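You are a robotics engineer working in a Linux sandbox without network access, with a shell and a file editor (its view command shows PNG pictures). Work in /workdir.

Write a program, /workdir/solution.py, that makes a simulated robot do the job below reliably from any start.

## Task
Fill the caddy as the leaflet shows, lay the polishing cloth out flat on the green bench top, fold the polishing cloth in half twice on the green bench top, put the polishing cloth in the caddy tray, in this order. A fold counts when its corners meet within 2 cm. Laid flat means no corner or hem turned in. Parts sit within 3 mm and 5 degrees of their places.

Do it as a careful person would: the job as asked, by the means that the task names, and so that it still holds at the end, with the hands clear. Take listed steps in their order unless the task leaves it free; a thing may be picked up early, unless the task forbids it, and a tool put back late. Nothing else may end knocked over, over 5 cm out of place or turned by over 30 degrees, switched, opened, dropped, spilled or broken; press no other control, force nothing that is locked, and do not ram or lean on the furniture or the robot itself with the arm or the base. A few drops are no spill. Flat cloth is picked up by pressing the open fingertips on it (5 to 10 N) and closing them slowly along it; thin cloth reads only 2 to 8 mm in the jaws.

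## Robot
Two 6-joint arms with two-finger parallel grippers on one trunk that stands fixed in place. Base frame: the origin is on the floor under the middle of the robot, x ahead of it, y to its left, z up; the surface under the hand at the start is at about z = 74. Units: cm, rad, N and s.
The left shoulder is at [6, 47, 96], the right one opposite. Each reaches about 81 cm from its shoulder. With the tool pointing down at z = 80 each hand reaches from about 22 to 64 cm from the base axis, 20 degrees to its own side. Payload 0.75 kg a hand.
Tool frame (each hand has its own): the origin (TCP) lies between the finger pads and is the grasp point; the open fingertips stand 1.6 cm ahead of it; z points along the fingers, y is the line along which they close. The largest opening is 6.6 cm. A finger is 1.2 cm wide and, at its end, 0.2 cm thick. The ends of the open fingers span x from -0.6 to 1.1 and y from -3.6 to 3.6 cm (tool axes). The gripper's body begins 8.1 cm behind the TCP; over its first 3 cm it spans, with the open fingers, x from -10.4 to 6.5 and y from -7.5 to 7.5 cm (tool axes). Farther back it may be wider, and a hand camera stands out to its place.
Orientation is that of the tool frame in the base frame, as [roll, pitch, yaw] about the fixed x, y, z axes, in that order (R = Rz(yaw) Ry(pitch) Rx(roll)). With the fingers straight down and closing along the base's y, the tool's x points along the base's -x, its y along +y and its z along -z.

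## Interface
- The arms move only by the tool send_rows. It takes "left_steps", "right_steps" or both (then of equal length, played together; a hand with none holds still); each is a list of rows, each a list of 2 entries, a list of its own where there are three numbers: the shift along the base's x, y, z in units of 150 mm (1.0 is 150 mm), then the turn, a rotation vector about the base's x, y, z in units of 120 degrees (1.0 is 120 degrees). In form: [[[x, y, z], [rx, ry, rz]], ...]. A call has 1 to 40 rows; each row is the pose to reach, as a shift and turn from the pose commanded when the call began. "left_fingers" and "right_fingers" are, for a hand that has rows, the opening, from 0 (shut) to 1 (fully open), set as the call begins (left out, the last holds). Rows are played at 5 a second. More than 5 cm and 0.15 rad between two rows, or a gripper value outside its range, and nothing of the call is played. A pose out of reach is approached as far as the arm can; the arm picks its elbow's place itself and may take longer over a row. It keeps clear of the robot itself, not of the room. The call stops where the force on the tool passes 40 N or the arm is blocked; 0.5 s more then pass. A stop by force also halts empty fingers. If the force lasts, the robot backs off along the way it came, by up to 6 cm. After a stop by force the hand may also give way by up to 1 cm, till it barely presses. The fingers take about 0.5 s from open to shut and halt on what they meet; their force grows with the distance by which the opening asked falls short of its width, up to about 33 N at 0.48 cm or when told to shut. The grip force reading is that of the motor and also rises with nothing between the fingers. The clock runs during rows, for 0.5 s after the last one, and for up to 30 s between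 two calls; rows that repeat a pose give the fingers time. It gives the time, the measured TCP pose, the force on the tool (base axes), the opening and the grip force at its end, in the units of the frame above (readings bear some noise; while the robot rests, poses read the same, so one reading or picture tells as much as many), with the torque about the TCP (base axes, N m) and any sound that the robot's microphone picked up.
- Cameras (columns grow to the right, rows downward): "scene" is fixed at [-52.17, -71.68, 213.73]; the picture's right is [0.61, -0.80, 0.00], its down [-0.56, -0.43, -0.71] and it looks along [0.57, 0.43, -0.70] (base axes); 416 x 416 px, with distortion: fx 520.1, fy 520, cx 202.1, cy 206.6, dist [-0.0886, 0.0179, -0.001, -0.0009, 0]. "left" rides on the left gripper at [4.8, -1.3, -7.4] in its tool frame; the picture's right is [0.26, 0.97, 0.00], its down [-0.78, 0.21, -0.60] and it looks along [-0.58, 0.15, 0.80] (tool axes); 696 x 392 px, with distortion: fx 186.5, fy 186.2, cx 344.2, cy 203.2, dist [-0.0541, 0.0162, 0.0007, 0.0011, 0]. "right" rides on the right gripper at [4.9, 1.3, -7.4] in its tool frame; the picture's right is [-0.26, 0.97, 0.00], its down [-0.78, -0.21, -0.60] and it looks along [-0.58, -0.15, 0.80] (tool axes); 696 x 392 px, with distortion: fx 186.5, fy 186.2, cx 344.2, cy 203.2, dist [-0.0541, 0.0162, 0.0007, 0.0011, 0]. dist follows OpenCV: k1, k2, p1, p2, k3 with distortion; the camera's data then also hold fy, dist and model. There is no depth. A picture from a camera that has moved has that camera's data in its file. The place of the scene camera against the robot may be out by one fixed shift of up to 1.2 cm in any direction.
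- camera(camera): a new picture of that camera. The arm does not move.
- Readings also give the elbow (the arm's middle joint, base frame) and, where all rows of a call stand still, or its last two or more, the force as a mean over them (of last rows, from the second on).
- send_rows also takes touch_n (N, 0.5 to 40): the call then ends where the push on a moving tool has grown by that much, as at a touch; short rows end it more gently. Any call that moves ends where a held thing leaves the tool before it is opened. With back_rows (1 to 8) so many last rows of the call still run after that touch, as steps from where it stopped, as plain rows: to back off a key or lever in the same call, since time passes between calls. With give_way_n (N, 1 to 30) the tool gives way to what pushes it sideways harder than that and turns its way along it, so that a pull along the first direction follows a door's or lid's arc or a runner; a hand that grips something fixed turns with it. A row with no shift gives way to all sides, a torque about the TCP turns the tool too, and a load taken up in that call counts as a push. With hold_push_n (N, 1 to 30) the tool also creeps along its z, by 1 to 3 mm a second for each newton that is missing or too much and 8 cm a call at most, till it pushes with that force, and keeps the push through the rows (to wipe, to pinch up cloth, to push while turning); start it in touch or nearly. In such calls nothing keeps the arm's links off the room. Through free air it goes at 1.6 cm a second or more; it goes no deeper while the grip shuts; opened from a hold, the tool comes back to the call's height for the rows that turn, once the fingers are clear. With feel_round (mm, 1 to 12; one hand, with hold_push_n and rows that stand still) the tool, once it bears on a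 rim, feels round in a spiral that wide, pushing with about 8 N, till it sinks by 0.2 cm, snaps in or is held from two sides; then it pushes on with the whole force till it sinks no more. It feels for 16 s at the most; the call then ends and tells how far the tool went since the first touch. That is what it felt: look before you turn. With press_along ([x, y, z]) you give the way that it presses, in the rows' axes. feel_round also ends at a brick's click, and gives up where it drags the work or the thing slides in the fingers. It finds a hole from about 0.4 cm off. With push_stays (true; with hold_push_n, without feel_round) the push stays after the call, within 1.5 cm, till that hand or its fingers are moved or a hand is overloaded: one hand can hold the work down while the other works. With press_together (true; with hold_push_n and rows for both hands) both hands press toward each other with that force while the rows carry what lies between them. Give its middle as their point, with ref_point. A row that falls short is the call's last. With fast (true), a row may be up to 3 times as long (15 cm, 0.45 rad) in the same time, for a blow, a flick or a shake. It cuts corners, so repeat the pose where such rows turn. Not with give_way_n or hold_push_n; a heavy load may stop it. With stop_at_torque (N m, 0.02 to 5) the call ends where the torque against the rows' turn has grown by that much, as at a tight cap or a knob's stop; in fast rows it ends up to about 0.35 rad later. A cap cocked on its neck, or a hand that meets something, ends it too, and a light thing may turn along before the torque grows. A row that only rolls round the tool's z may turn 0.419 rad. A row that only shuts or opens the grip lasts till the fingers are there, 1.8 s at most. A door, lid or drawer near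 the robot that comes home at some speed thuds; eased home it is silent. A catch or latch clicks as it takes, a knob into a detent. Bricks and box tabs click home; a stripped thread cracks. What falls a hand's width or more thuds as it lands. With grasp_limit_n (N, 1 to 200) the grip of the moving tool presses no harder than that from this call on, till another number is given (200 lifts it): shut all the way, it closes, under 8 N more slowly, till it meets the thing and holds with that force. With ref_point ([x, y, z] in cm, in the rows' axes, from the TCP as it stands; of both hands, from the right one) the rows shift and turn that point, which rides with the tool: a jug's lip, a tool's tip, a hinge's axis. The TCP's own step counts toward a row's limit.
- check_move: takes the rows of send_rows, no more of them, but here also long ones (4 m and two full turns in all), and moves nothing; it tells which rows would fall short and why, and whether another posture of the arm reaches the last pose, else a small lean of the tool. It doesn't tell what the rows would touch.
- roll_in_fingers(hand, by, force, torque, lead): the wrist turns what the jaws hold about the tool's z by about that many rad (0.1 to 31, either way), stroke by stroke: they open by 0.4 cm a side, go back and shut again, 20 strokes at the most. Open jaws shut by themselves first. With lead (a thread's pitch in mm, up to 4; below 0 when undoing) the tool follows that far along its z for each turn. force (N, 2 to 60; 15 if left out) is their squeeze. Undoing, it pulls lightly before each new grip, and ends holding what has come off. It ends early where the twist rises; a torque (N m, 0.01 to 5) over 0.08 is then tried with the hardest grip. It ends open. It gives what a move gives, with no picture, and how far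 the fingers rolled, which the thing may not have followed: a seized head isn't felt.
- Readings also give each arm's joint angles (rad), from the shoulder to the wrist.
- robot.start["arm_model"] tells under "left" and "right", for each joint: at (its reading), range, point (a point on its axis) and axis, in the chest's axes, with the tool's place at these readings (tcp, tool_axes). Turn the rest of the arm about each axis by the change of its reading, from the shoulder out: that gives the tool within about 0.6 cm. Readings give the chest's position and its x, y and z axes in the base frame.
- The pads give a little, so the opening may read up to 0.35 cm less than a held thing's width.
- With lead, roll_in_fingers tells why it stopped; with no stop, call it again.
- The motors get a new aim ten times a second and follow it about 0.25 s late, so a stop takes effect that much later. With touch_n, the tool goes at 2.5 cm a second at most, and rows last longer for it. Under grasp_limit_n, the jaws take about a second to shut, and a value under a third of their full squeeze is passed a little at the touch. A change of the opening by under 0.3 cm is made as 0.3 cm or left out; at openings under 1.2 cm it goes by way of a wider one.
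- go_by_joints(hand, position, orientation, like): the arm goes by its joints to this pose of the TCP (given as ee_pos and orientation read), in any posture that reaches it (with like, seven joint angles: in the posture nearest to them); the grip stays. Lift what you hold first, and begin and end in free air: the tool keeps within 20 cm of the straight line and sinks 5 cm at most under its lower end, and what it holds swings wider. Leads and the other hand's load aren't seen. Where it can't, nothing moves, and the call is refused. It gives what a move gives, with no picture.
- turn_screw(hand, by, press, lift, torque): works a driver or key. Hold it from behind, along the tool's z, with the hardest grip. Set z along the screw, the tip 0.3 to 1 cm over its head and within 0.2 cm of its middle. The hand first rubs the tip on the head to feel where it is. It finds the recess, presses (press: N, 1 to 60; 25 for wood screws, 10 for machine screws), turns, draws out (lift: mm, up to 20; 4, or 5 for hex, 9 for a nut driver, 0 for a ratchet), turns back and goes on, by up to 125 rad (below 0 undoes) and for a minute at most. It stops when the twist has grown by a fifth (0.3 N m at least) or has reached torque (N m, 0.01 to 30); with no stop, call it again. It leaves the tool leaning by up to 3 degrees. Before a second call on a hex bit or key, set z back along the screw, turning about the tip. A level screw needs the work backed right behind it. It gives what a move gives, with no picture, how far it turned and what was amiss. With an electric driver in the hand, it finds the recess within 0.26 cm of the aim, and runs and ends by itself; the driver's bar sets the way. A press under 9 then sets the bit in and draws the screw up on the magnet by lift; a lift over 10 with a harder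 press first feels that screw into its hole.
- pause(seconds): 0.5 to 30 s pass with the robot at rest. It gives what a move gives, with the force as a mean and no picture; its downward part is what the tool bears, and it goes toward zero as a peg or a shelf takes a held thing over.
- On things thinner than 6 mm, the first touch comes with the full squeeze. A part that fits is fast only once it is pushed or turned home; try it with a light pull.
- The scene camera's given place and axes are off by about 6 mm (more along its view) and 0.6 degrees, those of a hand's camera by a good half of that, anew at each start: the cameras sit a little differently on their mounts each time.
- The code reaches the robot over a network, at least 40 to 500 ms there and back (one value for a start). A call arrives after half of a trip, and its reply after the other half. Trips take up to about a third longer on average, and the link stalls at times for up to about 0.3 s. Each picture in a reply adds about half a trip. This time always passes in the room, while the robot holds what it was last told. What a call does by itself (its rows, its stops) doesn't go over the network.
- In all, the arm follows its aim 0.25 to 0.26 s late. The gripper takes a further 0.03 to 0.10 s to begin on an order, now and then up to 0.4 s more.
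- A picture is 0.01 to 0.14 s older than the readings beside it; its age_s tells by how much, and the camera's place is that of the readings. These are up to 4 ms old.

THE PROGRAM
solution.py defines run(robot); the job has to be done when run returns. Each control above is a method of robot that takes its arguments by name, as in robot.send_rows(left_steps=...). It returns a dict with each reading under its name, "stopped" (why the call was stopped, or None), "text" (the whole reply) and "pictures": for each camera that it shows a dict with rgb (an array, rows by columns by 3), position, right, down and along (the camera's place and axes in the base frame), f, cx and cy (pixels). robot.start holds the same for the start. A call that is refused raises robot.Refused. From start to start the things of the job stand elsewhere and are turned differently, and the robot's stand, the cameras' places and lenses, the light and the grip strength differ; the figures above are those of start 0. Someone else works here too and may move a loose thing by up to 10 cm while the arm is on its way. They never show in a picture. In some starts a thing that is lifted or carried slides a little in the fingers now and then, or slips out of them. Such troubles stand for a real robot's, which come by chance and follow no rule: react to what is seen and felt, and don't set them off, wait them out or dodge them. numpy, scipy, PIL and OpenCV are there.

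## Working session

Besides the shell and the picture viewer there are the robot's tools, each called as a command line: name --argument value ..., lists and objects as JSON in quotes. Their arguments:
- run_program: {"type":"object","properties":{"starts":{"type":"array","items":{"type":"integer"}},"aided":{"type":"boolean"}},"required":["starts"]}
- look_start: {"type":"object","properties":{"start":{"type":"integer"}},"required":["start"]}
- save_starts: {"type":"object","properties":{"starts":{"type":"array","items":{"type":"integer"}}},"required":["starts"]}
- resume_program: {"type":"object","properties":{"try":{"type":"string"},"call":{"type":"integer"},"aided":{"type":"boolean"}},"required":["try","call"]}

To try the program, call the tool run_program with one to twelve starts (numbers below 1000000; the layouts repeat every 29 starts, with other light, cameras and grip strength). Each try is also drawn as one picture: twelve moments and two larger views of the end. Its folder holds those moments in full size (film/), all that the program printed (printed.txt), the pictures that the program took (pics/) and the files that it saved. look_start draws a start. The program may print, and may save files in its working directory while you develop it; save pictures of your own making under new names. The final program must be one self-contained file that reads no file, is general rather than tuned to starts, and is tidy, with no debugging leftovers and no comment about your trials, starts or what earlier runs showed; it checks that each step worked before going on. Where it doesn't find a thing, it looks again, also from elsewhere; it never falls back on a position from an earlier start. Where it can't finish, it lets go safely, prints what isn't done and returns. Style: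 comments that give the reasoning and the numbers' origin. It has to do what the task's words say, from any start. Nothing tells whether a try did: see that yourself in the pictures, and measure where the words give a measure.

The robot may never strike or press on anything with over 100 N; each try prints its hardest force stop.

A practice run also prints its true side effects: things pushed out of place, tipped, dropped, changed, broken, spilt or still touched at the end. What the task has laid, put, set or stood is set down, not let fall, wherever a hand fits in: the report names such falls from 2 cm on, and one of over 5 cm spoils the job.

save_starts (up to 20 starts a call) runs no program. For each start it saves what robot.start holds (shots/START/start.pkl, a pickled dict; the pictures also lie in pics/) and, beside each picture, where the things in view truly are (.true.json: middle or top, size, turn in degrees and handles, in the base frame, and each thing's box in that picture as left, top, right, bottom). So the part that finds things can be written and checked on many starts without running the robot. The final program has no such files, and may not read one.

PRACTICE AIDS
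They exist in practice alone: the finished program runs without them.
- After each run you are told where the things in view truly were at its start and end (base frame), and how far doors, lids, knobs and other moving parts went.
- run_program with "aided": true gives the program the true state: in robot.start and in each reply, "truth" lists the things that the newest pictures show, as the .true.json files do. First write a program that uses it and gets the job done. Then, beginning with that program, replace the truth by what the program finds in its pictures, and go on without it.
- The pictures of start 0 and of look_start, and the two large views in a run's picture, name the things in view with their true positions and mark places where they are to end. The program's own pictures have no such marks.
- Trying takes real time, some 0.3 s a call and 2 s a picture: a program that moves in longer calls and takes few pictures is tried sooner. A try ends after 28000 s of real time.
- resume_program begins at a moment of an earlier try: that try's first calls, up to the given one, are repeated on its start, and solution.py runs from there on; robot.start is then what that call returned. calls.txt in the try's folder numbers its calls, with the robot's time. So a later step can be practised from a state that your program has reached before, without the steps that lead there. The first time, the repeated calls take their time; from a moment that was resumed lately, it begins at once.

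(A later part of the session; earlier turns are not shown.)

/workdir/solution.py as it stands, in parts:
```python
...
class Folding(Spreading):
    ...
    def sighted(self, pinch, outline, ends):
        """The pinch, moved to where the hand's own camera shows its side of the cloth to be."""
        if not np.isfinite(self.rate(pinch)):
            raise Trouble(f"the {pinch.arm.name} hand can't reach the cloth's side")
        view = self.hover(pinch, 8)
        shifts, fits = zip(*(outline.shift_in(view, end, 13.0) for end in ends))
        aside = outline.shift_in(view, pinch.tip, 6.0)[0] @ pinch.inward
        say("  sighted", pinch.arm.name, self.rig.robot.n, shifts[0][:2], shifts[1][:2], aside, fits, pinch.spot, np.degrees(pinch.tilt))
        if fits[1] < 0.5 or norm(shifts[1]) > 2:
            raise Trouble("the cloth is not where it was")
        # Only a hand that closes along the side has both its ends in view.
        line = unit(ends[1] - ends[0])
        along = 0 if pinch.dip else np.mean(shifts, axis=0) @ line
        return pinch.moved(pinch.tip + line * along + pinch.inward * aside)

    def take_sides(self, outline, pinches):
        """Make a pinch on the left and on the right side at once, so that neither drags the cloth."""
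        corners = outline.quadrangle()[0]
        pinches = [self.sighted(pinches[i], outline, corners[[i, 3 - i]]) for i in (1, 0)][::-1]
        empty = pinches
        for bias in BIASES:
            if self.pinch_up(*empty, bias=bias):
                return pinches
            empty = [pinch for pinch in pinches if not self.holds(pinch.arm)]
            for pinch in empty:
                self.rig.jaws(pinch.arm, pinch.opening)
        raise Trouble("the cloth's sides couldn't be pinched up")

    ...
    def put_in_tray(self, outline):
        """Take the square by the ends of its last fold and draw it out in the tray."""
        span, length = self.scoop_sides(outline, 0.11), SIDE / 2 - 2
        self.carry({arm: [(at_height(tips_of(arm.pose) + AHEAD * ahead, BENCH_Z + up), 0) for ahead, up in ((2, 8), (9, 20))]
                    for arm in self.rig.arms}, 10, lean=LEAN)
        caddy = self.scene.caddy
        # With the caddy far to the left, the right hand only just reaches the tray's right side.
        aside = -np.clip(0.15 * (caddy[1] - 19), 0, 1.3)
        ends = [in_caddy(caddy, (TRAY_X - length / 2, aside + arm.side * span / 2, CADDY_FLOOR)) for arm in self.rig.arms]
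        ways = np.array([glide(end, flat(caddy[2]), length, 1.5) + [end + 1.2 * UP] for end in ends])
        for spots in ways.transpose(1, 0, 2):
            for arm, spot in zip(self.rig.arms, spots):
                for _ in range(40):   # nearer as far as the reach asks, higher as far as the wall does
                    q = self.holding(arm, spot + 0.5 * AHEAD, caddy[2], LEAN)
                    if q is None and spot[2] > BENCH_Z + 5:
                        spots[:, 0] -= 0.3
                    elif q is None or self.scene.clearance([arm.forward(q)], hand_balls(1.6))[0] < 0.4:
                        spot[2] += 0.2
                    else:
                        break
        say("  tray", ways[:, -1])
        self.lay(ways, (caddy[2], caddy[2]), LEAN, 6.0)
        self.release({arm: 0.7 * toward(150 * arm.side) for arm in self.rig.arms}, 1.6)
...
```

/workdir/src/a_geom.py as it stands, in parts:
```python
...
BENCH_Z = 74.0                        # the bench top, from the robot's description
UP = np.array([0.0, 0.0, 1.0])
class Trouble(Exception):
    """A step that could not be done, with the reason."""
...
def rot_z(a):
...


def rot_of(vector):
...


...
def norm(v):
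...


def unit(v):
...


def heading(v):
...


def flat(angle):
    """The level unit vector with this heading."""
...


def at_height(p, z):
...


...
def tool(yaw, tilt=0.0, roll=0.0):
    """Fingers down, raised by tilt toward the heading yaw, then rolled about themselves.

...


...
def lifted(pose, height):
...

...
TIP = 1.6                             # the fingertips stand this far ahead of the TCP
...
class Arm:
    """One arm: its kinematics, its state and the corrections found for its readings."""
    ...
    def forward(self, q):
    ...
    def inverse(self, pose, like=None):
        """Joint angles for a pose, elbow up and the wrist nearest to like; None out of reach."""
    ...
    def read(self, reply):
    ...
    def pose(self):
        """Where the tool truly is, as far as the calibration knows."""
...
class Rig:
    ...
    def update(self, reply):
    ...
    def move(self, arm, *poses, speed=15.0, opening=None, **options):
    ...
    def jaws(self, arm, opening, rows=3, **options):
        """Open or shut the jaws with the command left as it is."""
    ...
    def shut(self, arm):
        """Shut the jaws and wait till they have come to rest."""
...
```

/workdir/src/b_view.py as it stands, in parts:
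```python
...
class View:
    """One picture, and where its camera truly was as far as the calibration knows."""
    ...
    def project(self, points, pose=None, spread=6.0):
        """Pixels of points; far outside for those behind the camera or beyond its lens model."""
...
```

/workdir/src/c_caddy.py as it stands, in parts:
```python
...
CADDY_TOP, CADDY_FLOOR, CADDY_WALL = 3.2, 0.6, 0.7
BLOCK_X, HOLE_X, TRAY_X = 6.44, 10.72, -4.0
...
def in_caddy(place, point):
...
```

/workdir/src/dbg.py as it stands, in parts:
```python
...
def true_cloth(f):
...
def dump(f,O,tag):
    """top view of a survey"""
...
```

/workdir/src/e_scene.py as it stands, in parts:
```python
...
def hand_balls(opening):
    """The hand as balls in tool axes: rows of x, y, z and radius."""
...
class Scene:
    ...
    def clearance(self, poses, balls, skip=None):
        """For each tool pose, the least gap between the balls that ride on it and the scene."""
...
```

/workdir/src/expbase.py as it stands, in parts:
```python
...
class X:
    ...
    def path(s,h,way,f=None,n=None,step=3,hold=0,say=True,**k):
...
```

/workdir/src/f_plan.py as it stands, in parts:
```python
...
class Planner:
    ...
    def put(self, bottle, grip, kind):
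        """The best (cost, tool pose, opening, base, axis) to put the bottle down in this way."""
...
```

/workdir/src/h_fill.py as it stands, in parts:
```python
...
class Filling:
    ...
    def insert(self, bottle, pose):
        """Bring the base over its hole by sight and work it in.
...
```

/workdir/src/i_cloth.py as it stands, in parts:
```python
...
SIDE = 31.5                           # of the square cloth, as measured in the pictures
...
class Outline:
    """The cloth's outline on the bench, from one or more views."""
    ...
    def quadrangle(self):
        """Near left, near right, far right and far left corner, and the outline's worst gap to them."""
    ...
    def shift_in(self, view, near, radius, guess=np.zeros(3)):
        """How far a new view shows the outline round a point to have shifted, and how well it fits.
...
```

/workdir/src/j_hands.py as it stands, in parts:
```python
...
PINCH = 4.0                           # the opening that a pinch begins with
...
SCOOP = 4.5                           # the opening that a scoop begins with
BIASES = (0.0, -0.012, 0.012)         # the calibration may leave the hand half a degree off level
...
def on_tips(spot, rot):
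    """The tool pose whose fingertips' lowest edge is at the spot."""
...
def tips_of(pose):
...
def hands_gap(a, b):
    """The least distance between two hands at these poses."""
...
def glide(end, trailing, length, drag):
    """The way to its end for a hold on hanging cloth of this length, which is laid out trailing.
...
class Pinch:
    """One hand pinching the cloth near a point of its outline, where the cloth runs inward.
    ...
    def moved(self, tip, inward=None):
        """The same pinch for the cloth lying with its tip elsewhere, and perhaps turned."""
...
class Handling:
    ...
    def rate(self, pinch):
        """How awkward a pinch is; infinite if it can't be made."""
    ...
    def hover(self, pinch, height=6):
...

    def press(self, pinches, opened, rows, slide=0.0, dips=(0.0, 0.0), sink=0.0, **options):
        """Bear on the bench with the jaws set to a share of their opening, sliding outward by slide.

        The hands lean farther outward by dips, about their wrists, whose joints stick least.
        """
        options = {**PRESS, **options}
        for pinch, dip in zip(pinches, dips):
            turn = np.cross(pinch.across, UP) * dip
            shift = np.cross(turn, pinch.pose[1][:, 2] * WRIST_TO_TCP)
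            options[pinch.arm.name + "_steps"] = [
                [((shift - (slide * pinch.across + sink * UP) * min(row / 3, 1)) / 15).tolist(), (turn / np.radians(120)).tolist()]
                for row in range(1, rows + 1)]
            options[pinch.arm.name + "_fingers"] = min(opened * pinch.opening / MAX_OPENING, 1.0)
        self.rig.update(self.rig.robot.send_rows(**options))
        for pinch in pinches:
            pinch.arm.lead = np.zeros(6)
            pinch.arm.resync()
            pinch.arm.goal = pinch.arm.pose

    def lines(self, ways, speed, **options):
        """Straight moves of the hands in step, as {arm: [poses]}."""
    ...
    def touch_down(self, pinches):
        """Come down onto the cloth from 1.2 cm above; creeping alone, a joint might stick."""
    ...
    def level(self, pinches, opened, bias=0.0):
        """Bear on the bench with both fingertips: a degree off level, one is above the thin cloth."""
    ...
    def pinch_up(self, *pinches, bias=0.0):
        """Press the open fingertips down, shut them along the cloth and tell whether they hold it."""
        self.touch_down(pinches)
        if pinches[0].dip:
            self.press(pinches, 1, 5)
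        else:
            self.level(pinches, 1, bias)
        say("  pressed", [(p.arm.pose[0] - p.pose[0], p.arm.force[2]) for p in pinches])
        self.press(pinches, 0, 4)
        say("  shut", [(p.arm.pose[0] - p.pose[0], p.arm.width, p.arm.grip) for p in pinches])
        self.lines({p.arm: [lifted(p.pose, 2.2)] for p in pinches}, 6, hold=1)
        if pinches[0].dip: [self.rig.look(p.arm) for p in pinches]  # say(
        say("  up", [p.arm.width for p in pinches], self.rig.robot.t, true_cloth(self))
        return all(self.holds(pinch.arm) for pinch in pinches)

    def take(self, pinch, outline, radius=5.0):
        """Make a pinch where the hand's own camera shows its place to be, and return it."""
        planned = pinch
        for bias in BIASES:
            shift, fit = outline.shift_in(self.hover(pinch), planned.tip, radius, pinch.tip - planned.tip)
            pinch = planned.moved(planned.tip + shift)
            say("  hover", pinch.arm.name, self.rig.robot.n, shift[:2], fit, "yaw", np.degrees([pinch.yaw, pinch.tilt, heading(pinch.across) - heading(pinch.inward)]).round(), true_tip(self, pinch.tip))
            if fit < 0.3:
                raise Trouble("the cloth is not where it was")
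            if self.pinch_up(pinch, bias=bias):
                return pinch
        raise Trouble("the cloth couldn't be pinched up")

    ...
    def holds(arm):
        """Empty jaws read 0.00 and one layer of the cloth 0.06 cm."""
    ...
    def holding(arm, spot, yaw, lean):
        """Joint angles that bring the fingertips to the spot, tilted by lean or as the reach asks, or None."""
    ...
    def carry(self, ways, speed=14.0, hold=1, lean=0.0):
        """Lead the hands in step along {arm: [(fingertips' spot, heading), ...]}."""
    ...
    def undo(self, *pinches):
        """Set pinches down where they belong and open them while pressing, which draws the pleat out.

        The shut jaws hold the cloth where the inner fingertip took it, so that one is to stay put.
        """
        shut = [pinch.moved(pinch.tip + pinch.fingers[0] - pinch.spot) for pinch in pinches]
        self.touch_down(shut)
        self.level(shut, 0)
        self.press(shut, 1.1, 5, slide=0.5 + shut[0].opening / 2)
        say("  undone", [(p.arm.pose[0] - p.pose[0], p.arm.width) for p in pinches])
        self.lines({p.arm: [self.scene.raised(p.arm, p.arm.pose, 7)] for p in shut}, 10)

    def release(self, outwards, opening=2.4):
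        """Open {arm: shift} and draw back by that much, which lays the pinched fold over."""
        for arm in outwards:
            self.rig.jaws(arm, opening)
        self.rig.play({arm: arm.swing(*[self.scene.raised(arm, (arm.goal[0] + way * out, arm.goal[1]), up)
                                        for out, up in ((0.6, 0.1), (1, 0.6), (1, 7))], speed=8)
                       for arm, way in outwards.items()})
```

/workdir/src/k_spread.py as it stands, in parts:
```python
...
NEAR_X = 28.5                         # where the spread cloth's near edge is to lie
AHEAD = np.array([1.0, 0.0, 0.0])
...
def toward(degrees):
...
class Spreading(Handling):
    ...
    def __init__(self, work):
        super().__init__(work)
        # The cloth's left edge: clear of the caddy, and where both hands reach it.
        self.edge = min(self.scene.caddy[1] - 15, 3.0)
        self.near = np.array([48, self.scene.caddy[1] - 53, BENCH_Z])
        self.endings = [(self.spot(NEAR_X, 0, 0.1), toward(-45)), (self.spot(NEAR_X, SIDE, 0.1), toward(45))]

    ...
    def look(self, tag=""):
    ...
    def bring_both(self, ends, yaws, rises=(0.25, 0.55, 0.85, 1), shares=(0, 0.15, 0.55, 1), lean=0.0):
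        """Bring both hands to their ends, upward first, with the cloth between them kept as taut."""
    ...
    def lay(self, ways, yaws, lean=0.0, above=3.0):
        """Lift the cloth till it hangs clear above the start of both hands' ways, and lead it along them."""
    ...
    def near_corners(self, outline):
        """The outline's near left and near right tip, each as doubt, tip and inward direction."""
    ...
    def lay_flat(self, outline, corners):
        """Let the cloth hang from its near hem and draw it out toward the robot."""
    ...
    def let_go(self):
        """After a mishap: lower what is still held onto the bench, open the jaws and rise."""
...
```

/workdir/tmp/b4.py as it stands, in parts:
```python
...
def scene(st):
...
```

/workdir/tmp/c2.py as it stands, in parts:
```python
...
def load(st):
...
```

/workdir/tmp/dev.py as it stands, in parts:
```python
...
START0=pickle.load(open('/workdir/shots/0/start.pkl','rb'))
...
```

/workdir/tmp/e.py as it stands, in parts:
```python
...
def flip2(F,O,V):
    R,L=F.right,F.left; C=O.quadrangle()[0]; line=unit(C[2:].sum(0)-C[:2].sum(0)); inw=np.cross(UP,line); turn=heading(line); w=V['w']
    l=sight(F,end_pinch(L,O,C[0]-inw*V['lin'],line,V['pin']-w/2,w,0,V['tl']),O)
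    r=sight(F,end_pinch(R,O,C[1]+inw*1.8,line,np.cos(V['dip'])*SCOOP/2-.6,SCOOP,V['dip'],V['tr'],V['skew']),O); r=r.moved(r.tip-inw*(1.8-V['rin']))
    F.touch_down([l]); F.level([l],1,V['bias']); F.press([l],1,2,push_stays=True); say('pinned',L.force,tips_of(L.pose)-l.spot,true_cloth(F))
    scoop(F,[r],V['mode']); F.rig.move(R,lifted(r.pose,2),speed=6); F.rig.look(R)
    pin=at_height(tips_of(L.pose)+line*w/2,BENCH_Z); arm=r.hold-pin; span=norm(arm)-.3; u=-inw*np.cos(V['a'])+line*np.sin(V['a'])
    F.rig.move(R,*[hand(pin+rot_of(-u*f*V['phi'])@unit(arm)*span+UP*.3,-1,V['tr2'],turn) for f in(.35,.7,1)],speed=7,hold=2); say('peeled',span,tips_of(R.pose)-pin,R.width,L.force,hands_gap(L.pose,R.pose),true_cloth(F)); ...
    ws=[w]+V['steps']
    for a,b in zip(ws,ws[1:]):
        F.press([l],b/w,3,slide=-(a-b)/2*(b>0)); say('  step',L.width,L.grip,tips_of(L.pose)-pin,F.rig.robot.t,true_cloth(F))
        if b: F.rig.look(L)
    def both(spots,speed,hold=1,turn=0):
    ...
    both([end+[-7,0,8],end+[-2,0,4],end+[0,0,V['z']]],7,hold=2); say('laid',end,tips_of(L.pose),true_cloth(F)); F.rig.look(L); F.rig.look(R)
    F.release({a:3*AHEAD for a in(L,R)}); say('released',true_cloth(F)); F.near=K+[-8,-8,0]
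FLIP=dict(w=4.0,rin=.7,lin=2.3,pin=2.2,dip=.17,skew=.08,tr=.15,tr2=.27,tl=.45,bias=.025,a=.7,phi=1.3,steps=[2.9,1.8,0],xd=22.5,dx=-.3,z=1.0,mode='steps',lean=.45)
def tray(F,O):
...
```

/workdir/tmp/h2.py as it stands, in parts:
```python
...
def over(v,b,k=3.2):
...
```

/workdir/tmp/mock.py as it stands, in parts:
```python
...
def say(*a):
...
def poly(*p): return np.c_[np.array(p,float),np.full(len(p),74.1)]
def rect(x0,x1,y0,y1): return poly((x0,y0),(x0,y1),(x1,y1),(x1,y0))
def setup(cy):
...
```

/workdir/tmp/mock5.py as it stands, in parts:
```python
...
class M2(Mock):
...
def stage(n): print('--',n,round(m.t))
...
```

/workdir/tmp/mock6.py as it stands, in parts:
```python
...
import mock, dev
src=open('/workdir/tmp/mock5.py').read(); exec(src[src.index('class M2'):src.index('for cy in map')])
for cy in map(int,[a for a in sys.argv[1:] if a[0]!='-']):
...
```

```bash
cd /workdir; cat > src/l_fold.py <<'EOF'


# ---------------------------------------------------------------- folding the cloth

LEAN = 0.45                           # outward, it keeps the hands apart as they hold the folded cloth
PIN = 2.2, 2.6                        # how far from its end and its hems the strip is pinned down


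class Folding(Spreading):
    """Folds the spread cloth twice and lays it in the tray, always holding it with both hands."""

    def sighted(self, pinch, outline, ends):
        """The pinch, moved to where the hand's own camera shows its side of the cloth to be."""
        if not np.isfinite(self.rate(pinch)):
            raise Trouble(f"the {pinch.arm.name} hand can't reach the cloth's side")
        view = self.hover(pinch, 8)
        shifts, fits = zip(*(outline.shift_in(view, end, 13.0) for end in ends))
        aside = outline.shift_in(view, pinch.tip, 6.0)[0] @ pinch.inward
        say("  sighted", pinch.arm.name, self.rig.robot.n, shifts[0][:2], shifts[1][:2], aside, fits, pinch.spot, np.degrees(pinch.tilt))
        if fits[1] < 0.5 or norm(shifts[1]) > 2:
            raise Trouble("the cloth is not where it was")
        line = unit(ends[1] - ends[0])
        return pinch.moved(pinch.tip + line * (np.mean(shifts, axis=0) @ line) + pinch.inward * aside)

    def take_sides(self, outline, pinches):
        """Make a pinch on the left and on the right side at once, so that neither drags the cloth."""
        corners = outline.quadrangle()[0]
        pinches = [self.sighted(pinches[i], outline, corners[[i, 3 - i]]) for i in (1, 0)][::-1]
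        empty = pinches
        for bias in BIASES:
            if self.pinch_up(*empty, bias=bias):
                return pinches
            empty = [pinch for pinch in pinches if not self.holds(pinch.arm)]
            for pinch in empty:
                self.rig.jaws(pinch.arm, pinch.opening)
        raise Trouble("the cloth's sides couldn't be pinched up")

    def fold_once(self, outline):
        """Fold to a strip along x, with the fold on the right.

        Lifted by the middles of two hems, the halves hang side by side and are drawn out on each other.
        """
        corners, opening, drag = outline.quadrangle()[0], V["w1"], min(V["drag"], self.scene.caddy[1] - 11)
        middles = [far + unit(near - far) * (SIDE / 2 - less) for (near, far), less in ((corners[[0, 3]], 0.25), (corners[[1, 2]], 0))]
        line = unit(middles[1] - middles[0])
        left, right = self.take_sides(outline, [
            Pinch(arm, middle, line * arm.side, middle + line * arm.side * 1.4, heading(line), opening)
            for arm, middle in zip(self.rig.arms, middles)])
        length, way = (SIDE - opening) / 2, toward(90)
        ends = [np.array([NEAR_X + 3.0 + along, min(self.edge - 1.5, 0.7 - drag / 2) - length, BENCH_Z])
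                for along in (0, norm(right.spot - left.spot) + 0.3)]
        self.lay([glide(end, way, length, drag) + [end + 0.9 * UP] for end in ends], (0, 0))
        self.release({arm: -3 * way for arm in self.rig.arms})
        self.near = (ends[0] + ends[1]) / 2 + 6 * way

    def at_end(self, arm, outline, line, aside, bite, opening, dip, lean):
        """A pinch along the line on the cloth's near end, so far aside from the hand's own corner."""
        inward = np.cross(line, UP) * arm.side
        corner = outline.quadrangle()[0][int(arm is self.right)]
        # The corner itself is rounded, so the end is measured a little way from it.
        abreast = outline.points[np.abs((outline.points - corner) @ inward - max(aside, 1.8)) < 0.8]
        edge = corner + inward * aside + line * ((abreast - corner) @ line).min()
        # Turned a little, the right hand keeps its camera off the left one's.
        yaw = heading(line) + arm.side * np.pi / 2 + 0.08 * (arm is self.right)
        pinch = Pinch(arm, edge, line, edge + line * bite, yaw, opening, dip, lean)
        if not np.isfinite(self.rate(pinch)):
            raise Trouble(f"the {arm.name} hand can't reach the cloth's end")
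        shift, fit = outline.shift_in(self.hover(pinch), edge + inward * max(1.8 - aside, 0), 5.5)
        say("  end", arm.name, self.rig.robot.n, shift[:2], fit, pinch.spot, np.degrees(pinch.tilt), arm.inverse(pinch.pose))
        if fit < 0.5 or norm(shift) > 2.5:
            raise Trouble("the cloth is not where it was")
        return pinch.moved(edge + shift)

    def scoop_at(self, arm, outline, line, aside, dip, lean):
        """A scoop on the cloth's near end, whose outer fingertip starts 0.6 cm before that."""
        return self.at_end(arm, outline, line, aside, np.cos(dip) * SCOOP / 2 - 0.6, SCOOP, dip, lean)

    def scoop(self, pinches, steps=(3.5, 2.5, 1.5)):
        """Shut the jaws step by step; between steps the hand sinks, which keeps its outer fingertip down."""
        self.touch_down(pinches)
        self.press(pinches, 1, 5)
        say("  down", [tipz(p) for p in pinches])
        for opening in steps:
            self.press(pinches, opening / SCOOP, 3, sink=0.15)
            say("  step", [tipz(p) for p in pinches])
        self.press(pinches, 0, 3)
        say("  shut", [tipz(p) for p in pinches], self.rig.robot.t)

    def take_end(self, outline, line):
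        """Take both layers of the strip's near end in both hands; return where the left one holds, and the span.

        The loose hems can't be scooped up together. So the left hand's far finger pins them down,
        the right hand scoops up the fold and peels the end back against that finger, and the left
        jaws then shut on what stands between them.
        """
        pin = self.at_end(self.left, outline, line, PIN[1], PIN[0] - PINCH / 2, PINCH, 0.0, LEAN)
        fold = self.scoop_at(self.right, outline, line, 0.7, 0.17, 0.15)
        self.touch_down([pin])
        self.level([pin], 1, 0.025)
        self.press([pin], 1, 2, push_stays=True)
        say("  pinned", self.left.force, tips_of(self.left.pose) - pin.spot, true_cloth(self))
        self.scoop([fold])
        self.rig.move(self.right, lifted(fold.pose, 2), speed=6)
        self.rig.look(self.right)  # say(
        if not self.holds(self.right):
            raise Trouble("the strip's fold couldn't be scooped up")
        place = at_height(tips_of(self.left.pose) + line * PINCH / 2, BENCH_Z)
        span = norm(fold.hold - place) - 0.3
        # The end turns up by 75 degrees about a crease that passes the pin at 40 degrees to the end.
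        crease, rot = flat(heading(line) - np.radians(50)), tool(heading(line) - np.pi / 2, -0.27)
        self.rig.move(self.right, *[on_tips(place + rot_of(-crease * angle) @ unit(fold.hold - place) * span + 0.3 * UP, rot)
                                    for angle in (0.45, 0.9, 1.3)], speed=7, hold=2)
        say("  peeled", span, tips_of(self.right.pose) - place, self.right.width, hands_gap(self.left.pose, self.right.pose), true_cloth(self)); self.rig.look(self.left); self.rig.look(self.right)
        # The hand moves up as its jaws narrow, so that the far finger stays put.
        for opening, slide in ((2.9, -0.55), (1.8, -0.55), (0, 0)):
            self.press([pin], opening / PINCH, 3, slide=slide)
        say("  taken", self.left.width, tips_of(self.left.pose) - place, self.rig.robot.t, true_cloth(self))
        return place, span

    def fold_again(self, outline):
        """Turn the strip's near end over onto its far one, to a square with that fold toward the robot."""
        corners = outline.quadrangle()[0]
        line = unit(corners[2:].sum(0) - corners[:2].sum(0))
        place, span = self.take_end(outline, line)

        def lead(spots, turn, speed, hold=1):
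            self.carry({arm: [(spot - flat(turn + np.pi / 2) * span * (arm is self.right), turn + arm.side * np.pi / 2)
                              for spot in np.array(spots)] for arm in self.rig.arms}, speed, hold, LEAN)

        lead([place + 1.5 * line + 6 * UP], heading(line), 7)
        say("  lifted", self.rig.robot.n, self.left.width, self.right.width, true_cloth(self)); self.rig.look(self.left); self.rig.look(self.right)
        # The far end is out of the left hand's reach, so the strip is drawn nearer first.
        x, y = self.scene.front - 2.3, min(place[1], self.edge - 4)
        lead([(x + 3.5, y, BENCH_Z + 8), (x, y, BENCH_Z + 10.5)], 0, 9)
        say("  dragged", true_cloth(self))
        lead([(x + 4, y, BENCH_Z + 12), (x + 10, y, BENCH_Z + 11.5)], 0, 9, 3)
        corner, turn = self.far_end(x + 16)
        end = corner - rot_z(turn) @ [PIN[0] + 0.3, PIN[1], 0]
        lead([end - short * flat(turn) + up * UP for short, up in ((7, 8), (2, 4), (0, 1))], turn, 7, 2)
        say("  laid", end, tips_of(self.left.pose), true_cloth(self)); self.rig.look(self.left); self.rig.look(self.right)
        # The near fingers pass high enough to tip the end over without dragging it.
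        self.release({arm: 3.5 * flat(turn) for arm in self.rig.arms}, 4.5, ((0.3, 0.9), (1, 0.9)))
        say("  released", true_cloth(self))
        self.near = corner - [8, 8, 0]

    def far_end(self, beyond):
        """The left corner of the strip's far end, and that end's turn, as the left hand sees them."""
        outline = Outline([self.rig.look(self.left)], self.scene)
        outline.views = [self.rig.look(self.right)]; dump(self, outline, "apex")  # say(
        points = outline.points[~outline.hidden & (outline.points[:, 0] > beyond)]
        if len(points) < 40:
            raise Trouble("the strip's far end was not seen")
        left, right = (at_height(points[(points @ toward(way)).argmax()], BENCH_Z) for way in (45, -45))
        say("  far", self.rig.robot.n, left, right, true_cloth(self))
        return left, np.clip(heading(left - right) - np.pi / 2, -0.15, 0.15)

    def into_tray(self, span):
        """Both hands' ways for drawing the square out in the tray, as far as the reach and the walls allow."""
        caddy, length = self.scene.caddy, SIDE / 2 - 1.9
        # With the caddy far to the left, the right hand only just reaches the tray's right side.
        aside = -np.clip(0.7 + 0.15 * (caddy[1] - 19), 0, 1.7)
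        ends = [in_caddy(caddy, (TRAY_X - SIDE / 4 + 1.0, aside + arm.side * span / 2, CADDY_FLOOR)) for arm in self.rig.arms]
        ways = np.array([glide(end, flat(caddy[2]), length, 2) + [end + 1.3 * UP] for end in ends])
        for spots in ways.transpose(1, 0, 2):
            for arm, spot in zip(self.rig.arms, spots):
                for _ in range(40):   # nearer as far as the reach asks, higher as far as the wall does
                    q = self.holding(arm, spot + 0.5 * AHEAD, arm.side * np.pi / 2, LEAN / 2)
                    if q is None and spot[2] > BENCH_Z + 8:
                        spots[:, 0] -= 0.3
                    elif q is None or self.scene.clearance([arm.forward(q)], hand_balls(1.8))[0] < 0.3:
                        spot[2] += 0.2
                    else:
                        break
        say("  ways", ways[1])
        return ways

    def put_in_tray(self, outline):
        """Take the square by the ends of its last fold and draw it out in the tray."""
        corners, yaws = outline.quadrangle()[0], (np.pi / 2, -np.pi / 2)
        line = unit(np.cross(corners[0] - corners[1], UP))
        empty = pinches = [self.scoop_at(arm, outline, line, 2.0, V["dip"], lean) for arm, lean in ((self.right, 0.15), (self.left, 0.35))][::-1]
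        for _ in range(2):
            self.scoop(empty, V["steps"])
            self.lines({p.arm: [lifted(p.pose, 1.5)] for p in pinches}, 6, hold=1)
            say("  up", self.left.width, self.right.width, true_cloth(self)); self.rig.look(self.left); self.rig.look(self.right)
            empty = [pinch for pinch in pinches if not self.holds(pinch.arm)]
            for pinch in empty:
                self.rig.jaws(pinch.arm, SCOOP)
            if not empty:
                break
        else:
            raise Trouble("the folded cloth couldn't be scooped up")
        # It is lifted the way that it will be laid, so that no layer slides on another.
        self.carry({p.arm: [(at_height(p.hold + line * ahead, BENCH_Z + up), yaw) for ahead, up in ((0.8, 4), (3, 9), (9, 20))]
                    for p, yaw in zip(pinches, yaws)}, 10, lean=LEAN)
        say("  hanging", self.left.width, self.right.width, true_cloth(self)); self.rig.look()
        ways = self.into_tray(norm(pinches[0].spot - pinches[1].spot))
        self.bring_both(ways[:, 0] + 6 * UP, yaws, lean=LEAN)
        self.rig.look()  # say(
        self.carry({arm: [(spot, yaw) for spot in way] for arm, way, yaw in zip(self.rig.arms, ways, yaws)}, 11, lean=LEAN / 2)
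        say("  laid", true_cloth(self)); self.rig.look(self.left)
        self.release({arm: -1.2 * AHEAD for arm in self.rig.arms}, 1.8, ((0.5, 0.4), (1, 1.2)))
        say("  in tray", true_cloth(self))
V = dict(w1=4.5, drag=3, dip=0.33, steps=())  # say(
EOF
python3 - <<'EOF'
import re
p='/workdir/src/j_hands.py'; s=open(p).read()
s=s.replace('''    def press(self, pinches, opened, rows, slide=0.0, dips=(0.0, 0.0), sink=0.0, **options):''','''    def press(self, pinches, opened, rows, slide=0.0, dips=(0.0, 0.0), sink=0.0, apart=0.0, **options):''')
s=s.replace('''            options[pinch.arm.name + "_steps"] = [
                [((shift - (slide * pinch.across + sink * UP) * min(row / 3, 1)) / 15).tolist(), (turn / np.radians(120)).tolist()]''','''            way = np.array([0, apart * pinch.arm.side, -sink]) - slide * pinch.across
            options[pinch.arm.name + "_steps"] = [
                [((shift + way * min(row / 3, 1)) / 15).tolist(), (turn / np.radians(120)).tolist()]''')
s=s.replace('''        self.press(shut, 1.1, 5, slide=0.5 + shut[0].opening / 2)''','''        self.press(shut, 1.1, 5, slide=0.5 + shut[0].opening / 2, apart=0.3)''')
s=s.replace('''    def release(self, outwards, opening=2.4):
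        """Open {arm: shift} and draw back by that much, which lays the pinched fold over."""''','''    def release(self, outwards, opening=2.4, steps=((0.6, 0.1), (1, 0.6))):
        """Open {arm: shift} and draw back by that much, in steps of (share, rise): that lays the held fold over."""''')
s=s.replace("for out, up in ((0.6, 0.1), (1, 0.6), (1, 7))], speed=8)","for out, up in (*steps, (1, 7))], speed=8)")
s=s.replace('''        if pinches[0].dip:
            self.press(pinches, 1, 5)
        else:
            self.level(pinches, 1, bias)
''','''        self.level(pinches, 1, bias)
''')
s=s.replace("        if pinches[0].dip: [self.rig.look(p.arm) for p in pinches]  # say(\n","")
open(p,'w').write(s)
p='/workdir/src/k_spread.py'; s=open(p).read()
s=s.replace("self.endings = [(self.spot(NEAR_X, 0, 0.1), toward(-45)), (self.spot(NEAR_X, SIDE, 0.1), toward(45))]","# The near hem is laid a little stretched, or it keeps a wrinkle.\n        self.endings = [(self.spot(NEAR_X, -0.3, 0.1), toward(-45)), (self.spot(NEAR_X, SIDE + 0.3, 0.1), toward(45))]")
open(p,'w').write(s)
EOF
cat >> src/dbg.py <<'EOF'
def tipz(p):
    a=p.arm; P,R=a.pose; s=-np.sign(R[:,1]@p.across); t=min((P+R@[x,s*a.width/2,TIP] for x in(-.6,1.1)),key=lambda t:t[2])
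    return [float((t-p.tip)@p.inward),float(t[2]-74),a.width,float(a.force[2])]
EOF
cat tmp/mock.py | head -90; cat tmp/mock5.py | head -50; sed -n 14,50p src/dbg.py
```

```text
import sys; sys.path.insert(0,'/workdir/tmp')
from dev import *
import warnings; warnings.simplefilter('ignore')
os.makedirs('/tmp/mock',exist_ok=True); os.chdir('/tmp/mock')
import dev
exec(open('/workdir/src/dbg.py').read(),dev.__dict__)
from dev import *
QUIET=[False]
def say(*a):
    if not QUIET[0]: print(*[dev._f(x) for x in a])
dev.say=say
class Mock:
    Refused=RuntimeError
    def __init__(s):
        s.start=START0; s.arms={n:Arm(n,START0) for n in('left','right')}; s.t=0; s.poly=None; s.minq4=9; s.on=None; s.w={'left':6.6,'right':6.6}; s.scene=None; s.gap=99
    def reply(s):
        r=dict(stopped=None,text='',time_s=s.t,truth=[dict(name='care caddy',centre=[44.3,s.scene.caddy[1],75],yaw=-90),dict(name='polishing',own_corners=s.poly[:4].tolist(),lies_open=1,top_z=74)] if s.poly is not None else [])
        for n,a in s.arms.items():
            p,R=a.pose; r.update({n+'_ee_pos':p,n+'_orientation':Rotation.from_matrix(R).as_euler('xyz'),n+'_joint angles':np.insert(a.q,2,0),n+'_gripper_width':s.w[n],n+'_grip_force':20,n+'_force':[0,0,9]})
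        return r
    def send_rows(s,**k):
        base={}; msgs={}
        for n,a in s.arms.items():
            if n+'_fingers' in k: s.w[n]=k[n+'_fingers']*6.6 or (.2 if a.pose[0][2]<79 or s.w[n]==.2 else 0)
            if n+'_steps' in k: base[n]=a.pose; rows=len(k[n+'_steps']); assert rows<=40
        def warn(key,v,*a):
            if key not in msgs or v<msgs[key][0]: msgs[key]=(round(v,1),*a)
        for i in range(rows):
            for n,(p,R) in base.items():
                a=s.arms[n]; d,r=k[n+'_steps'][i]
                q=a.inverse((p+np.array(d)*15,rot_of(np.array(r)*D(120))@R),a.q)
                if q is None: warn('unreachable '+n,0,p+np.array(d)*15); continue
                if np.abs(q-a.q).max()>.45: warn('jump '+n,-np.abs(q-a.q).max(),a.q,q,a.pose[0])
                if (q<a.limits[:,0]+.03).any() or (q>a.limits[:,1]-.03).any(): warn('limit '+n,0,q)
                a.q=q
                if abs(q[4])<.15: warn('straight '+n,abs(q[4])*10,a.pose[0],q)
                if s.scene:
                    b=hand_balls(s.w[n]); g=s.scene.clearance([a.pose],b[b[:,2]<-3])[0]
                    if g<1: warn('gap '+n,g,a.pose[0])
            b=hand_balls(3); A=[x.pose[0]+b[:,:3]@x.pose[1].T for x in s.arms.values()]; g=(norm(A[0][:,None]-A[1])-b[:,3]-b[:,3:]).min()
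            if g<2: warn('hands',g,a.pose[0])
        for key,v in msgs.items(): print('  MOCK',key,*v)
        s.t+=rows/5+.7; return s.reply()
    def camera(s,camera):
        pic=dict(START0['pictures'][camera])
        if camera!='scene':
            a=s.arms[camera]; a.width=s.w[camera]; v=View(pic,a); im=np.zeros((392,696,3),np.uint8); im[:]=(130,150,125)
            u=v.project(np.linspace(s.poly,np.roll(s.poly,-1,0),30).transpose(1,0,2).reshape(-1,3),spread=30); u=u[u[:,0]>-9e3]
            if len(u): cv2.fillPoly(im,[(u*16).astype(np.int32)],(235,180,40),cv2.LINE_AA,4)
            pic['rgb']=im
        return dict(pictures={camera:pic})
def poly(*p): return np.c_[np.array(p,float),np.full(len(p),74.1)]
def rect(x0,x1,y0,y1): return poly((x0,y0),(x0,y1),(x1,y1),(x1,y0))
def setup(cy):
    m=Mock(); w=Workplace(Spy(m))
    for a in w.rig.arms: a.friction*=0
    w.scene=m.scene=Scene(w.rig.arms,np.array([44.3,cy,0])); w.scene.front=24.8; w.scene.leaflet=np.array([67,cy,0.])
    for b in w.scene.bottles: b.base,b.axis=w.scene.hole(b),UP
    w.park(w.right); return m,w,Folding(w)
def hooked(m,F,name,after):
    f=getattr(F,name)
    def g(*a,**k):
        r=f(*a,**k); after(*a); return r
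    setattr(F,name,g)
if __name__=='__main__':
  for cy in map(int,sys.argv[1:]):
    print('=====',cy); m,w,F=setup(cy); e=F.edge
    def apex(ways):
        if list(ways)==[F.right] and m.w['left']==.2: m.poly=poly((34,e-25),(50,e-38),(57,e-30),(48,e-2))
    hooked(m,F,'release',apex)
    for P in (poly((47,cy-42),(40,cy-49),(38,cy-58),(50,cy-63),(56,cy-53),(53,cy-48)), poly((32,e-4),(37,e-19),(60,e-32),(64,e-29),(61,e-15),(46,e+.5)),poly((36,e-8),(41,e-23),(60,e-32),(65,e-29),(64,e-19),(50,e-3.5)),poly((28,e),(28,e-31),(59,e-31),(59,e-6),(52,e))):
        m.poly=P; t=time.time(); O=F.look('x'); t1=time.time(); F.spread_more(O,0); print('cpu',t1-t,time.time()-t1)
    F.release=lambda *a:Handling.release(F,*a)
    m.poly=rect(27,58.5,e,e-31.5); O=F.look('f'); F.fold_once(O,O.quadrangle()[0])
    m.poly=rect(29.3,45,e,e-31.5); O=F.look('1'); C=O.quadrangle()[0]; F.fold_again(O,C,6); F.flip(O,C)
    for P in (rect(27.5,43.3,e,e-16),rect(29.3,45,e-2,e-18)):
        m.poly=P; O=F.look('2'); F.put_in_tray(O,O.quadrangle()[0]); print(m.t)
from mock import *
import mock, dev
class M2(Mock):
    hang=None
    def send_rows(s,**k):
        before=dict(s.w); r=Mock.send_rows(s,**k)
        for n,a in s.arms.items():
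            if k.get(n+'_fingers')==0 and s.hang and norm((a.pose[0]-HANG)[:2])<9: s.w[n]=.17
            if k.get(n+'_fingers')==0 and before[n] in(.06,.17): s.w[n]=before[n]
        return s.reply()
    def camera(s,camera):
        if camera=='scene' or not s.hang or abs(s.arms[camera].pose[1][2,2])>.1: return Mock.camera(s,camera)
        pic=dict(START0['pictures'][camera]); a=s.arms[camera]; a.width=s.w[camera]; v=View(pic,a); im=np.zeros((392,696,3),np.uint8); im[:]=(130,150,125)
        L=s.hang[0]; P=tips_of(s.arms["left" if camera=="right" else "right"].pose)+np.array([[0,0,0],[1,1,-L],[6,2,13-L],[-5,-4,13-L],[0,3,13-L],[1,-2,13-L]]); u=v.project(np.linspace(P[:,None],P[None],8).reshape(-1,3),spread=30); u=u[u[:,0]>-9e3]
        cv2.fillConvexPoly(im,cv2.convexHull(u.astype(np.int32)),(135,100,10)); pic['rgb']=im
        return dict(pictures={camera:pic})
mock.Mock=M2; Mock=M2.__mro__[1]
QUIET[0]='-v' not in sys.argv
ALL='-f' not in sys.argv
def stage(n): print('--',n,round(m.t))
for cy in map(int,[a for a in sys.argv[1:] if a[0]!='-']):
    print('=====',cy); m,w,F=setup(cy); e=F.edge
    def tri(*a): m.poly=poly((29,e-1),(29,e-41),(52,e-21))
    hooked(m,F,'lay_triangle',tri)
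    def nxt(*a):
        if len(m.hang)>1: m.hang=m.hang[1:]
    hooked(m,F,'pass_on',nxt)
    for hang in([37],[28,41])[:3*ALL]:
        m.hang=hang; m.poly=poly((47,cy-42),(40,cy-49),(38,cy-58),(50,cy-63),(56,cy-53),(53,cy-48))
        stage('open_out'); t=time.time(); O=F.look('x'); F.open_out(O); print('cpu',time.time()-t)
    m.hang=None
    for v in[("scoop",4.5,.7,0,.17),("scoop",3.6,.8,1.0,.17),("pleat",4,-1,0,0),'turn'][:4*ALL]:
      for P in (poly((29,e-1),(29,e-32.5),(55,e-30),(55,e-3)),poly((33,e-5),(27.1,e-36),(55,e-37),(55,e-8)))+((poly((34,e-1),(28,e-7),(24,e-32),(55,e-32),(55,e-2)),poly((30,e-12),(30,e-31),(55,e-32),(55,e-8))) if v=='turn' else ()):
        stage(v); m.poly=P; O=F.look('a')
        if v!='turn': dev.HOLDS[0]=v
        try: (F.turn_round if v=='turn' else F.lay_flat)(O,F.near_corners(O))
        except Trouble as t: print('TROUBLE',t); F.let_go()
    stage('fold1'); m.poly=rect(28.5,60,e,e-31.5); O=F.look('f'); F.fold_once(O); y=e-1.1
    for b in(0,2):
        dev.BRUSH[0]=b; stage('fold2'); m.poly=rect(29.2,45,y,y-31.5); O=F.look('1'); F.fold_again(O)
    for x in(27.5,31):
        stage('tray'); m.poly=rect(x,x+15.8,y,y-15.7); O=F.look('2'); F.put_in_tray(O); stage('end')
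        return call
    def truth(s,name):
        for d in s.log[::-1]+[s.start]:
            for t in d.get('truth') or []:
                if name in t['name']: return t
    def save(s): pickle.dump(s.log,open('log.pkl','wb'))
LOG=open('log.txt','w')
def _f(x): return np.round(x,2).tolist() if isinstance(x,(np.ndarray,float,np.floating)) else [_f(y) for y in x] if isinstance(x,(list,tuple)) else x
def say(*a):
    print(*[_f(x) for x in a],file=LOG,flush=True)
def run(robot):
    spy=Spy(robot)
    try: main(spy)
    except Exception:
        import traceback; say(traceback.format_exc()); print('EXC',traceback.format_exc()[-200:])
    finally: spy.save()
KEY=dict(oil='oil',wax='wax',lube='lubricant',gloss='gloss',string='cleaner')
def true_of(f,b):
    """estimated middle less the true one, both in the caddy's frame"""
    r=f.rig.robot; t=r.truth(KEY[b.name]); c=r.truth('care caddy')
    if not t or not c: return ''
    o,R=caddy_pose(f.scene.caddy); true=(np.array(t['centre'])-[*c['centre'][:2],74])@rot_z(np.radians(c['yaw']+90))
    return f"err {np.round((b.at(b.height/2)-o)@R-true,2).tolist()} tilt {t['tilt']}/{np.degrees(np.arccos(b.axis[2])):.1f}"

class Abort(Exception): pass
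NTROUBLE=[0,3]
def abort_check():
    NTROUBLE[0]+=1
    if NTROUBLE[0]>=NTROUBLE[1]: raise Abort('too many troubles')
def true_corners(f):
    r=f.rig.robot; t=r.truth('polishing'); c=r.truth('care caddy')
    if not t or not c: return None,None
    if 'frame' not in r.__dict__: r.frame=(f.scene.caddy.copy(),np.array([*c['centre'][:2],74]),rot_z(np.radians(c['yaw']+90)))
    return in_caddy(r.frame[0],(np.array(t['own_corners'])-r.frame[1])@r.frame[2]),t
def true_cloth(f):
    C,t=true_corners(f)
    return '' if C is None else f"T{(C-[0,0,74]).round(1).tolist()} open {t['lies_open']} top {t['top_z']}".replace(', ',',')
```

```bash
cd /workdir; sed -i 's/min(place\[1\], self.edge - 4)/min(place[1], self.edge - 6)/' src/l_fold.py
cat > tmp/mock8.py <<'EOF'
from mock import *
import mock, dev
src=open('/workdir/tmp/mock5.py').read(); exec(src[src.index('class M2'):src.index('for cy in map')])
for cy in map(int,[a for a in sys.argv[1:] if a[0]!='-']):
    print('=====',cy); m,w,F=setup(cy); e=F.edge
    stage('flat'); m.poly=poly((29,e-1),(29,e-32.5),(55,e-30),(55,e-3)); O=F.look('a'); F.lay_flat(O,F.near_corners(O))
    for w1,drag in((4.5,3),(3.2,5)):
        dev.V.update(w1=w1,drag=drag); stage('fold1'); m.poly=rect(28.5,60,e,e-31.5); O=F.look('f'); F.fold_once(O)
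    y=min(e-1.5,-.8); fe=F.far_end
    for x,dy in((28.6,0),(30,-1.5)):
        def far_end(b):
            m.poly=rect(36,x+19.5,min(y+dy+1.5,e-2.5),min(y+dy+1.5,e-2.5)-15.5); return fe(b)
        F.far_end=far_end
        stage('fold2'); m.poly=rect(x,x+31.5,y+dy,y+dy-15.3); O=F.look('1')
        try: F.fold_again(O)
        except Trouble as t: print('TROUBLE',t); F.let_go()
    for x in(32,34.5):
        stage('tray'); m.poly=rect(x,x+15.5,min(y+1.5,e-2.5),min(y+1.5,e-2.5)-15.5); O=F.look('2')
        try: F.put_in_tray(O)
        except Trouble as t: print('TROUBLE',t); F.let_go()
    stage('end')
EOF
cd tmp; time python3 mock8.py 14 19 24 29 2>&1 | cut -c1-200
```

```text
===== 14
-- flat 4
-- fold1 60
-- fold1 110
-- fold2 161
  MOCK hands 1.3 [ 35.98 -13.48  88.28]
  MOCK gap left 0.7 [48.01 -4.81 77.64]
-- fold2 229
  MOCK gap left -0.2 [48.85 -4.18 77.68]
-- tray 298
TROUBLE the right hand can't reach the cloth's end
-- tray 317
  MOCK hands 1.4 [35.37 -5.41 82.45]
  MOCK hands 1.2 [ 35.57 -16.9   78.03]
  MOCK hands 1.2 [ 35.59 -16.9   77.31]
  MOCK hands 1.2 [ 35.59 -16.9   76.23]
  MOCK hands 1.2 [ 35.59 -16.9   76.23]
  MOCK hands 1.2 [ 35.59 -16.9   76.78]
  MOCK hands 1.5 [ 35.45 -16.88  77.82]
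  MOCK hands 0.5 [35.73  8.07 80.7 ]
  MOCK hands 0.6 [33.17 19.93 77.46]
  MOCK hands 0.6 [33.27  8.   77.46]
  MOCK hands 0.5 [32.1   8.07 81.73]
-- end 358
===== 19
-- flat 4
-- fold1 57
-- fold1 107
-- fold2 157
  MOCK hands 1.4 [ 36.02 -11.76  88.36]
  MOCK gap left 0.0 [48.64 -1.73 77.34]
-- fold2 225
  MOCK hands 1.7 [ 33.94 -15.56  84.56]
  MOCK gap left 0.9 [46.44 -2.98 76.44]
  MOCK gap left 0.9 [46.44 -2.98 76.44]
  MOCK gap left -0.9 [49.93 -2.97 77.34]
-- tray 293
TROUBLE the right hand can't reach the cloth's end
-- tray 313
  MOCK hands 1.5 [35.37 -1.41 82.45]
  MOCK hands 1.3 [ 35.59 -12.96  77.58]
  MOCK hands 1.3 [ 35.59 -12.96  76.23]
  MOCK hands 1.3 [ 35.59 -12.96  76.23]
  MOCK hands 1.3 [ 35.59 -12.96  76.23]
  MOCK hands 1.3 [ 35.59 -12.96  77.88]
  MOCK hands 1.5 [ 35.46 -12.96  77.81]
  MOCK hands 1.5 [33.21 12.12 77.42]
  MOCK hands 1.5 [33.15 24.25 77.46]
  MOCK hands 1.5 [33.21 12.12 77.42]
  MOCK hands 1.3 [32.04 12.18 80.31]
-- end 355
===== 24
-- flat 4
-- fold1 57
-- fold1 107
-- fold2 157
  MOCK hands 1.4 [ 36.02 -11.76  88.36]
-- fold2 225
  MOCK hands 1.7 [ 33.94 -15.56  84.56]
-- tray 293
TROUBLE the right hand can't reach the cloth's end
-- tray 312
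  MOCK hands 1.5 [35.37 -1.41 82.45]
  MOCK hands 1.3 [ 35.59 -12.96  77.58]
  MOCK hands 1.3 [ 35.59 -12.96  76.23]
  MOCK hands 1.3 [ 35.59 -12.96  76.23]
  MOCK hands 1.3 [ 35.59 -12.96  76.23]
  MOCK hands 1.3 [ 35.59 -12.96  77.88]
  MOCK hands 1.5 [ 35.46 -12.96  77.81]
-- end 354
===== 29
-- flat 4
-- fold1 57
-- fold1 107
-- fold2 157
  MOCK hands 1.4 [ 36.02 -11.76  88.36]
-- fold2 225
  MOCK hands 1.7 [ 33.94 -15.56  84.56]
-- tray 293
TROUBLE the right hand can't reach the cloth's end
-- tray 312
  MOCK hands 1.5 [35.37 -1.41 82.45]
  MOCK hands 1.3 [ 35.59 -12.96  77.58]
  MOCK hands 1.3 [ 35.59 -12.96  76.23]
  MOCK hands 1.3 [ 35.59 -12.96  76.23]
  MOCK hands 1.3 [ 35.59 -12.96  76.23]
  MOCK hands 1.3 [ 35.59 -12.96  77.88]
  MOCK hands 1.5 [ 35.46 -12.96  77.81]
  MOCK straight right 1.3 [43.86 20.32 91.48] [1.06 1.08 0.72 0.   0.13 2.63]
-- end 354
real	0m44.123s
user	0m42.413s
sys	0m1.295s
```

```bash
cd /workdir; ls runs/032*/ runs/032*/film; cat runs/032*/printed.txt | tail -5
```

```text
runs/032_start482/:
calls.txt
film
film.png
log.pkl
log.txt
pics
printed.txt
solution.py
top_0009.png
top_0030.png
top_0067.png
top_0076.png

runs/032_start482/film:
00_287s.png
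01_303s.png
02_321s.png
03_330s.png
04_349s.png
05_368s.png
06_388s.png
07_411s.png
08_437s.png
09_451s.png
10_456s.png
11_479s.png
```

```bash
cd /workdir; python3 -c "
import cv2,numpy as np
ims=[cv2.imread(f'runs/032_start482/film/{n}.png') for n in('06_388s','07_411s','09_451s','10_456s')]
print(ims[0].shape)
cv2.imwrite('tmp/v.png',np.vstack([np.hstack(ims[:2]),np.hstack(ims[2:])]))"
```

```text
(400, 640, 3)
```

View /workdir/tmp/v.png

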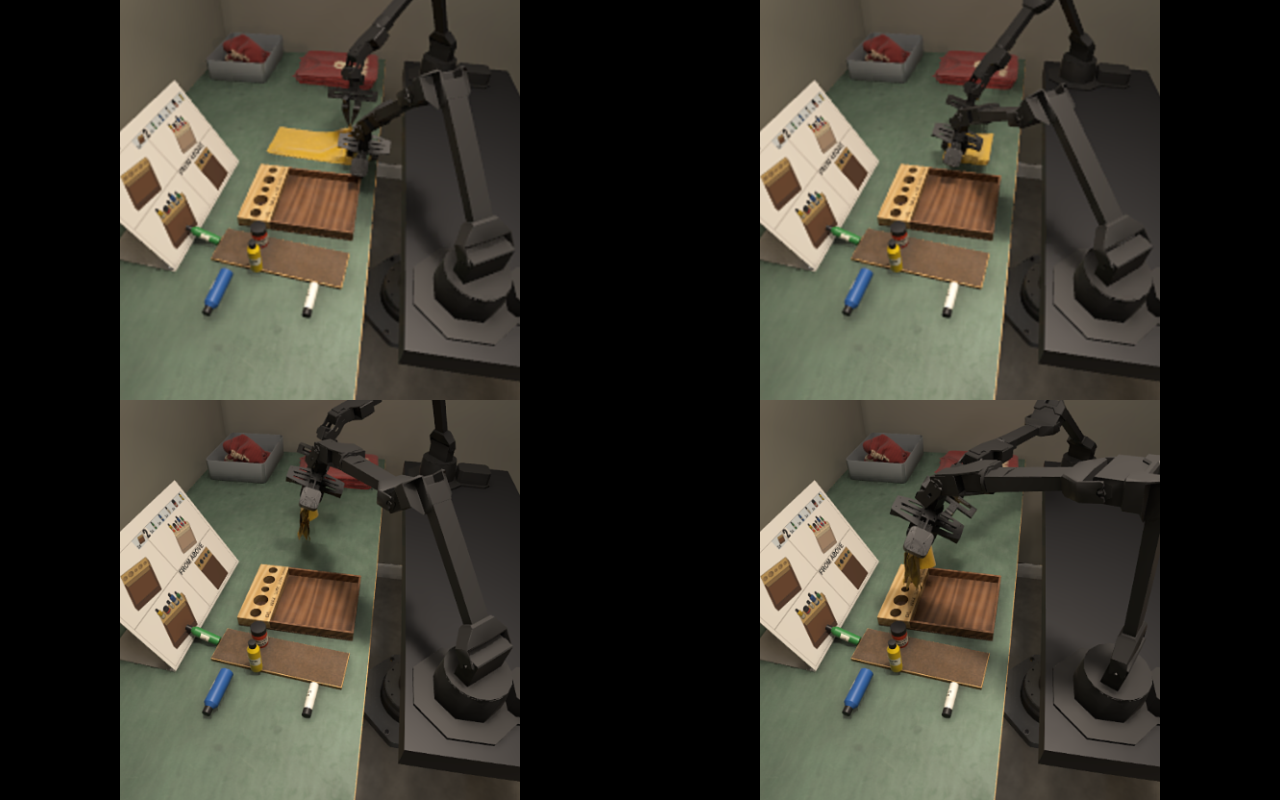

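```bash
cd /workdir; cat > tmp/hb.py <<'EOF'
import sys; sys.path.insert(0,'/workdir/tmp')
from dev import *
import pickle,glob
d='runs/032_start482'; log=pickle.load(open(d+'/log.pkl','rb'))
arms={n:Arm(n,START0) for n in('left','right')}
out=[]
files=sorted(glob.glob(d+'/pics/*.png')); cams=[l for l in log if l['call']=='camera']
print(len(files),len(cams),files[:3])
files=files[-len(cams):]
for f,l in zip(files,cams):
    if l['args']['camera']!='scene': continue
    last=[x for x in log[:l['n']] if 'left_ee_pos' in x][-1]
    pic=dict(l['pic']); pic['rgb']=cv2.imread(f)[...,::-1].copy(); v=View(pic); im=cv2.resize(cv2.imread(f),None,fx=6,fy=6,interpolation=cv2.INTER_CUBIC)
    im=(255*(im/255.)**.55).astype(np.uint8)
    for n,a in arms.items():
        a.read(last); p,R=a.pose
        for z,c in((-8.1,(0,0,255)),(-11.1,(255,0,0))):
            u=v.project(p+np.array([[-10.4,-7.5,z],[-10.4,7.5,z],[6.5,7.5,z],[6.5,-7.5,z]])@R.T); cv2.polylines(im,[((u+.5)*6).astype(np.int32)],True,c,1)
    u=(v.project((arms['left'].pose[0]+arms['right'].pose[0])/2+[0,0,8])*6).astype(int); out.append(im[max(u[1]-330,0):,max(u[0]-330,0):][:660,:660])
cv2.imwrite('tmp/v.png',np.hstack(out[:2])); print(len(out))
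EOF
python3 tmp/hb.py
```

```text
35 34 ['runs/032_start482/pics/148_right.png', 'runs/032_start482/pics/149_left.png', 'runs/032_start482/pics/150_right.png']
3
```

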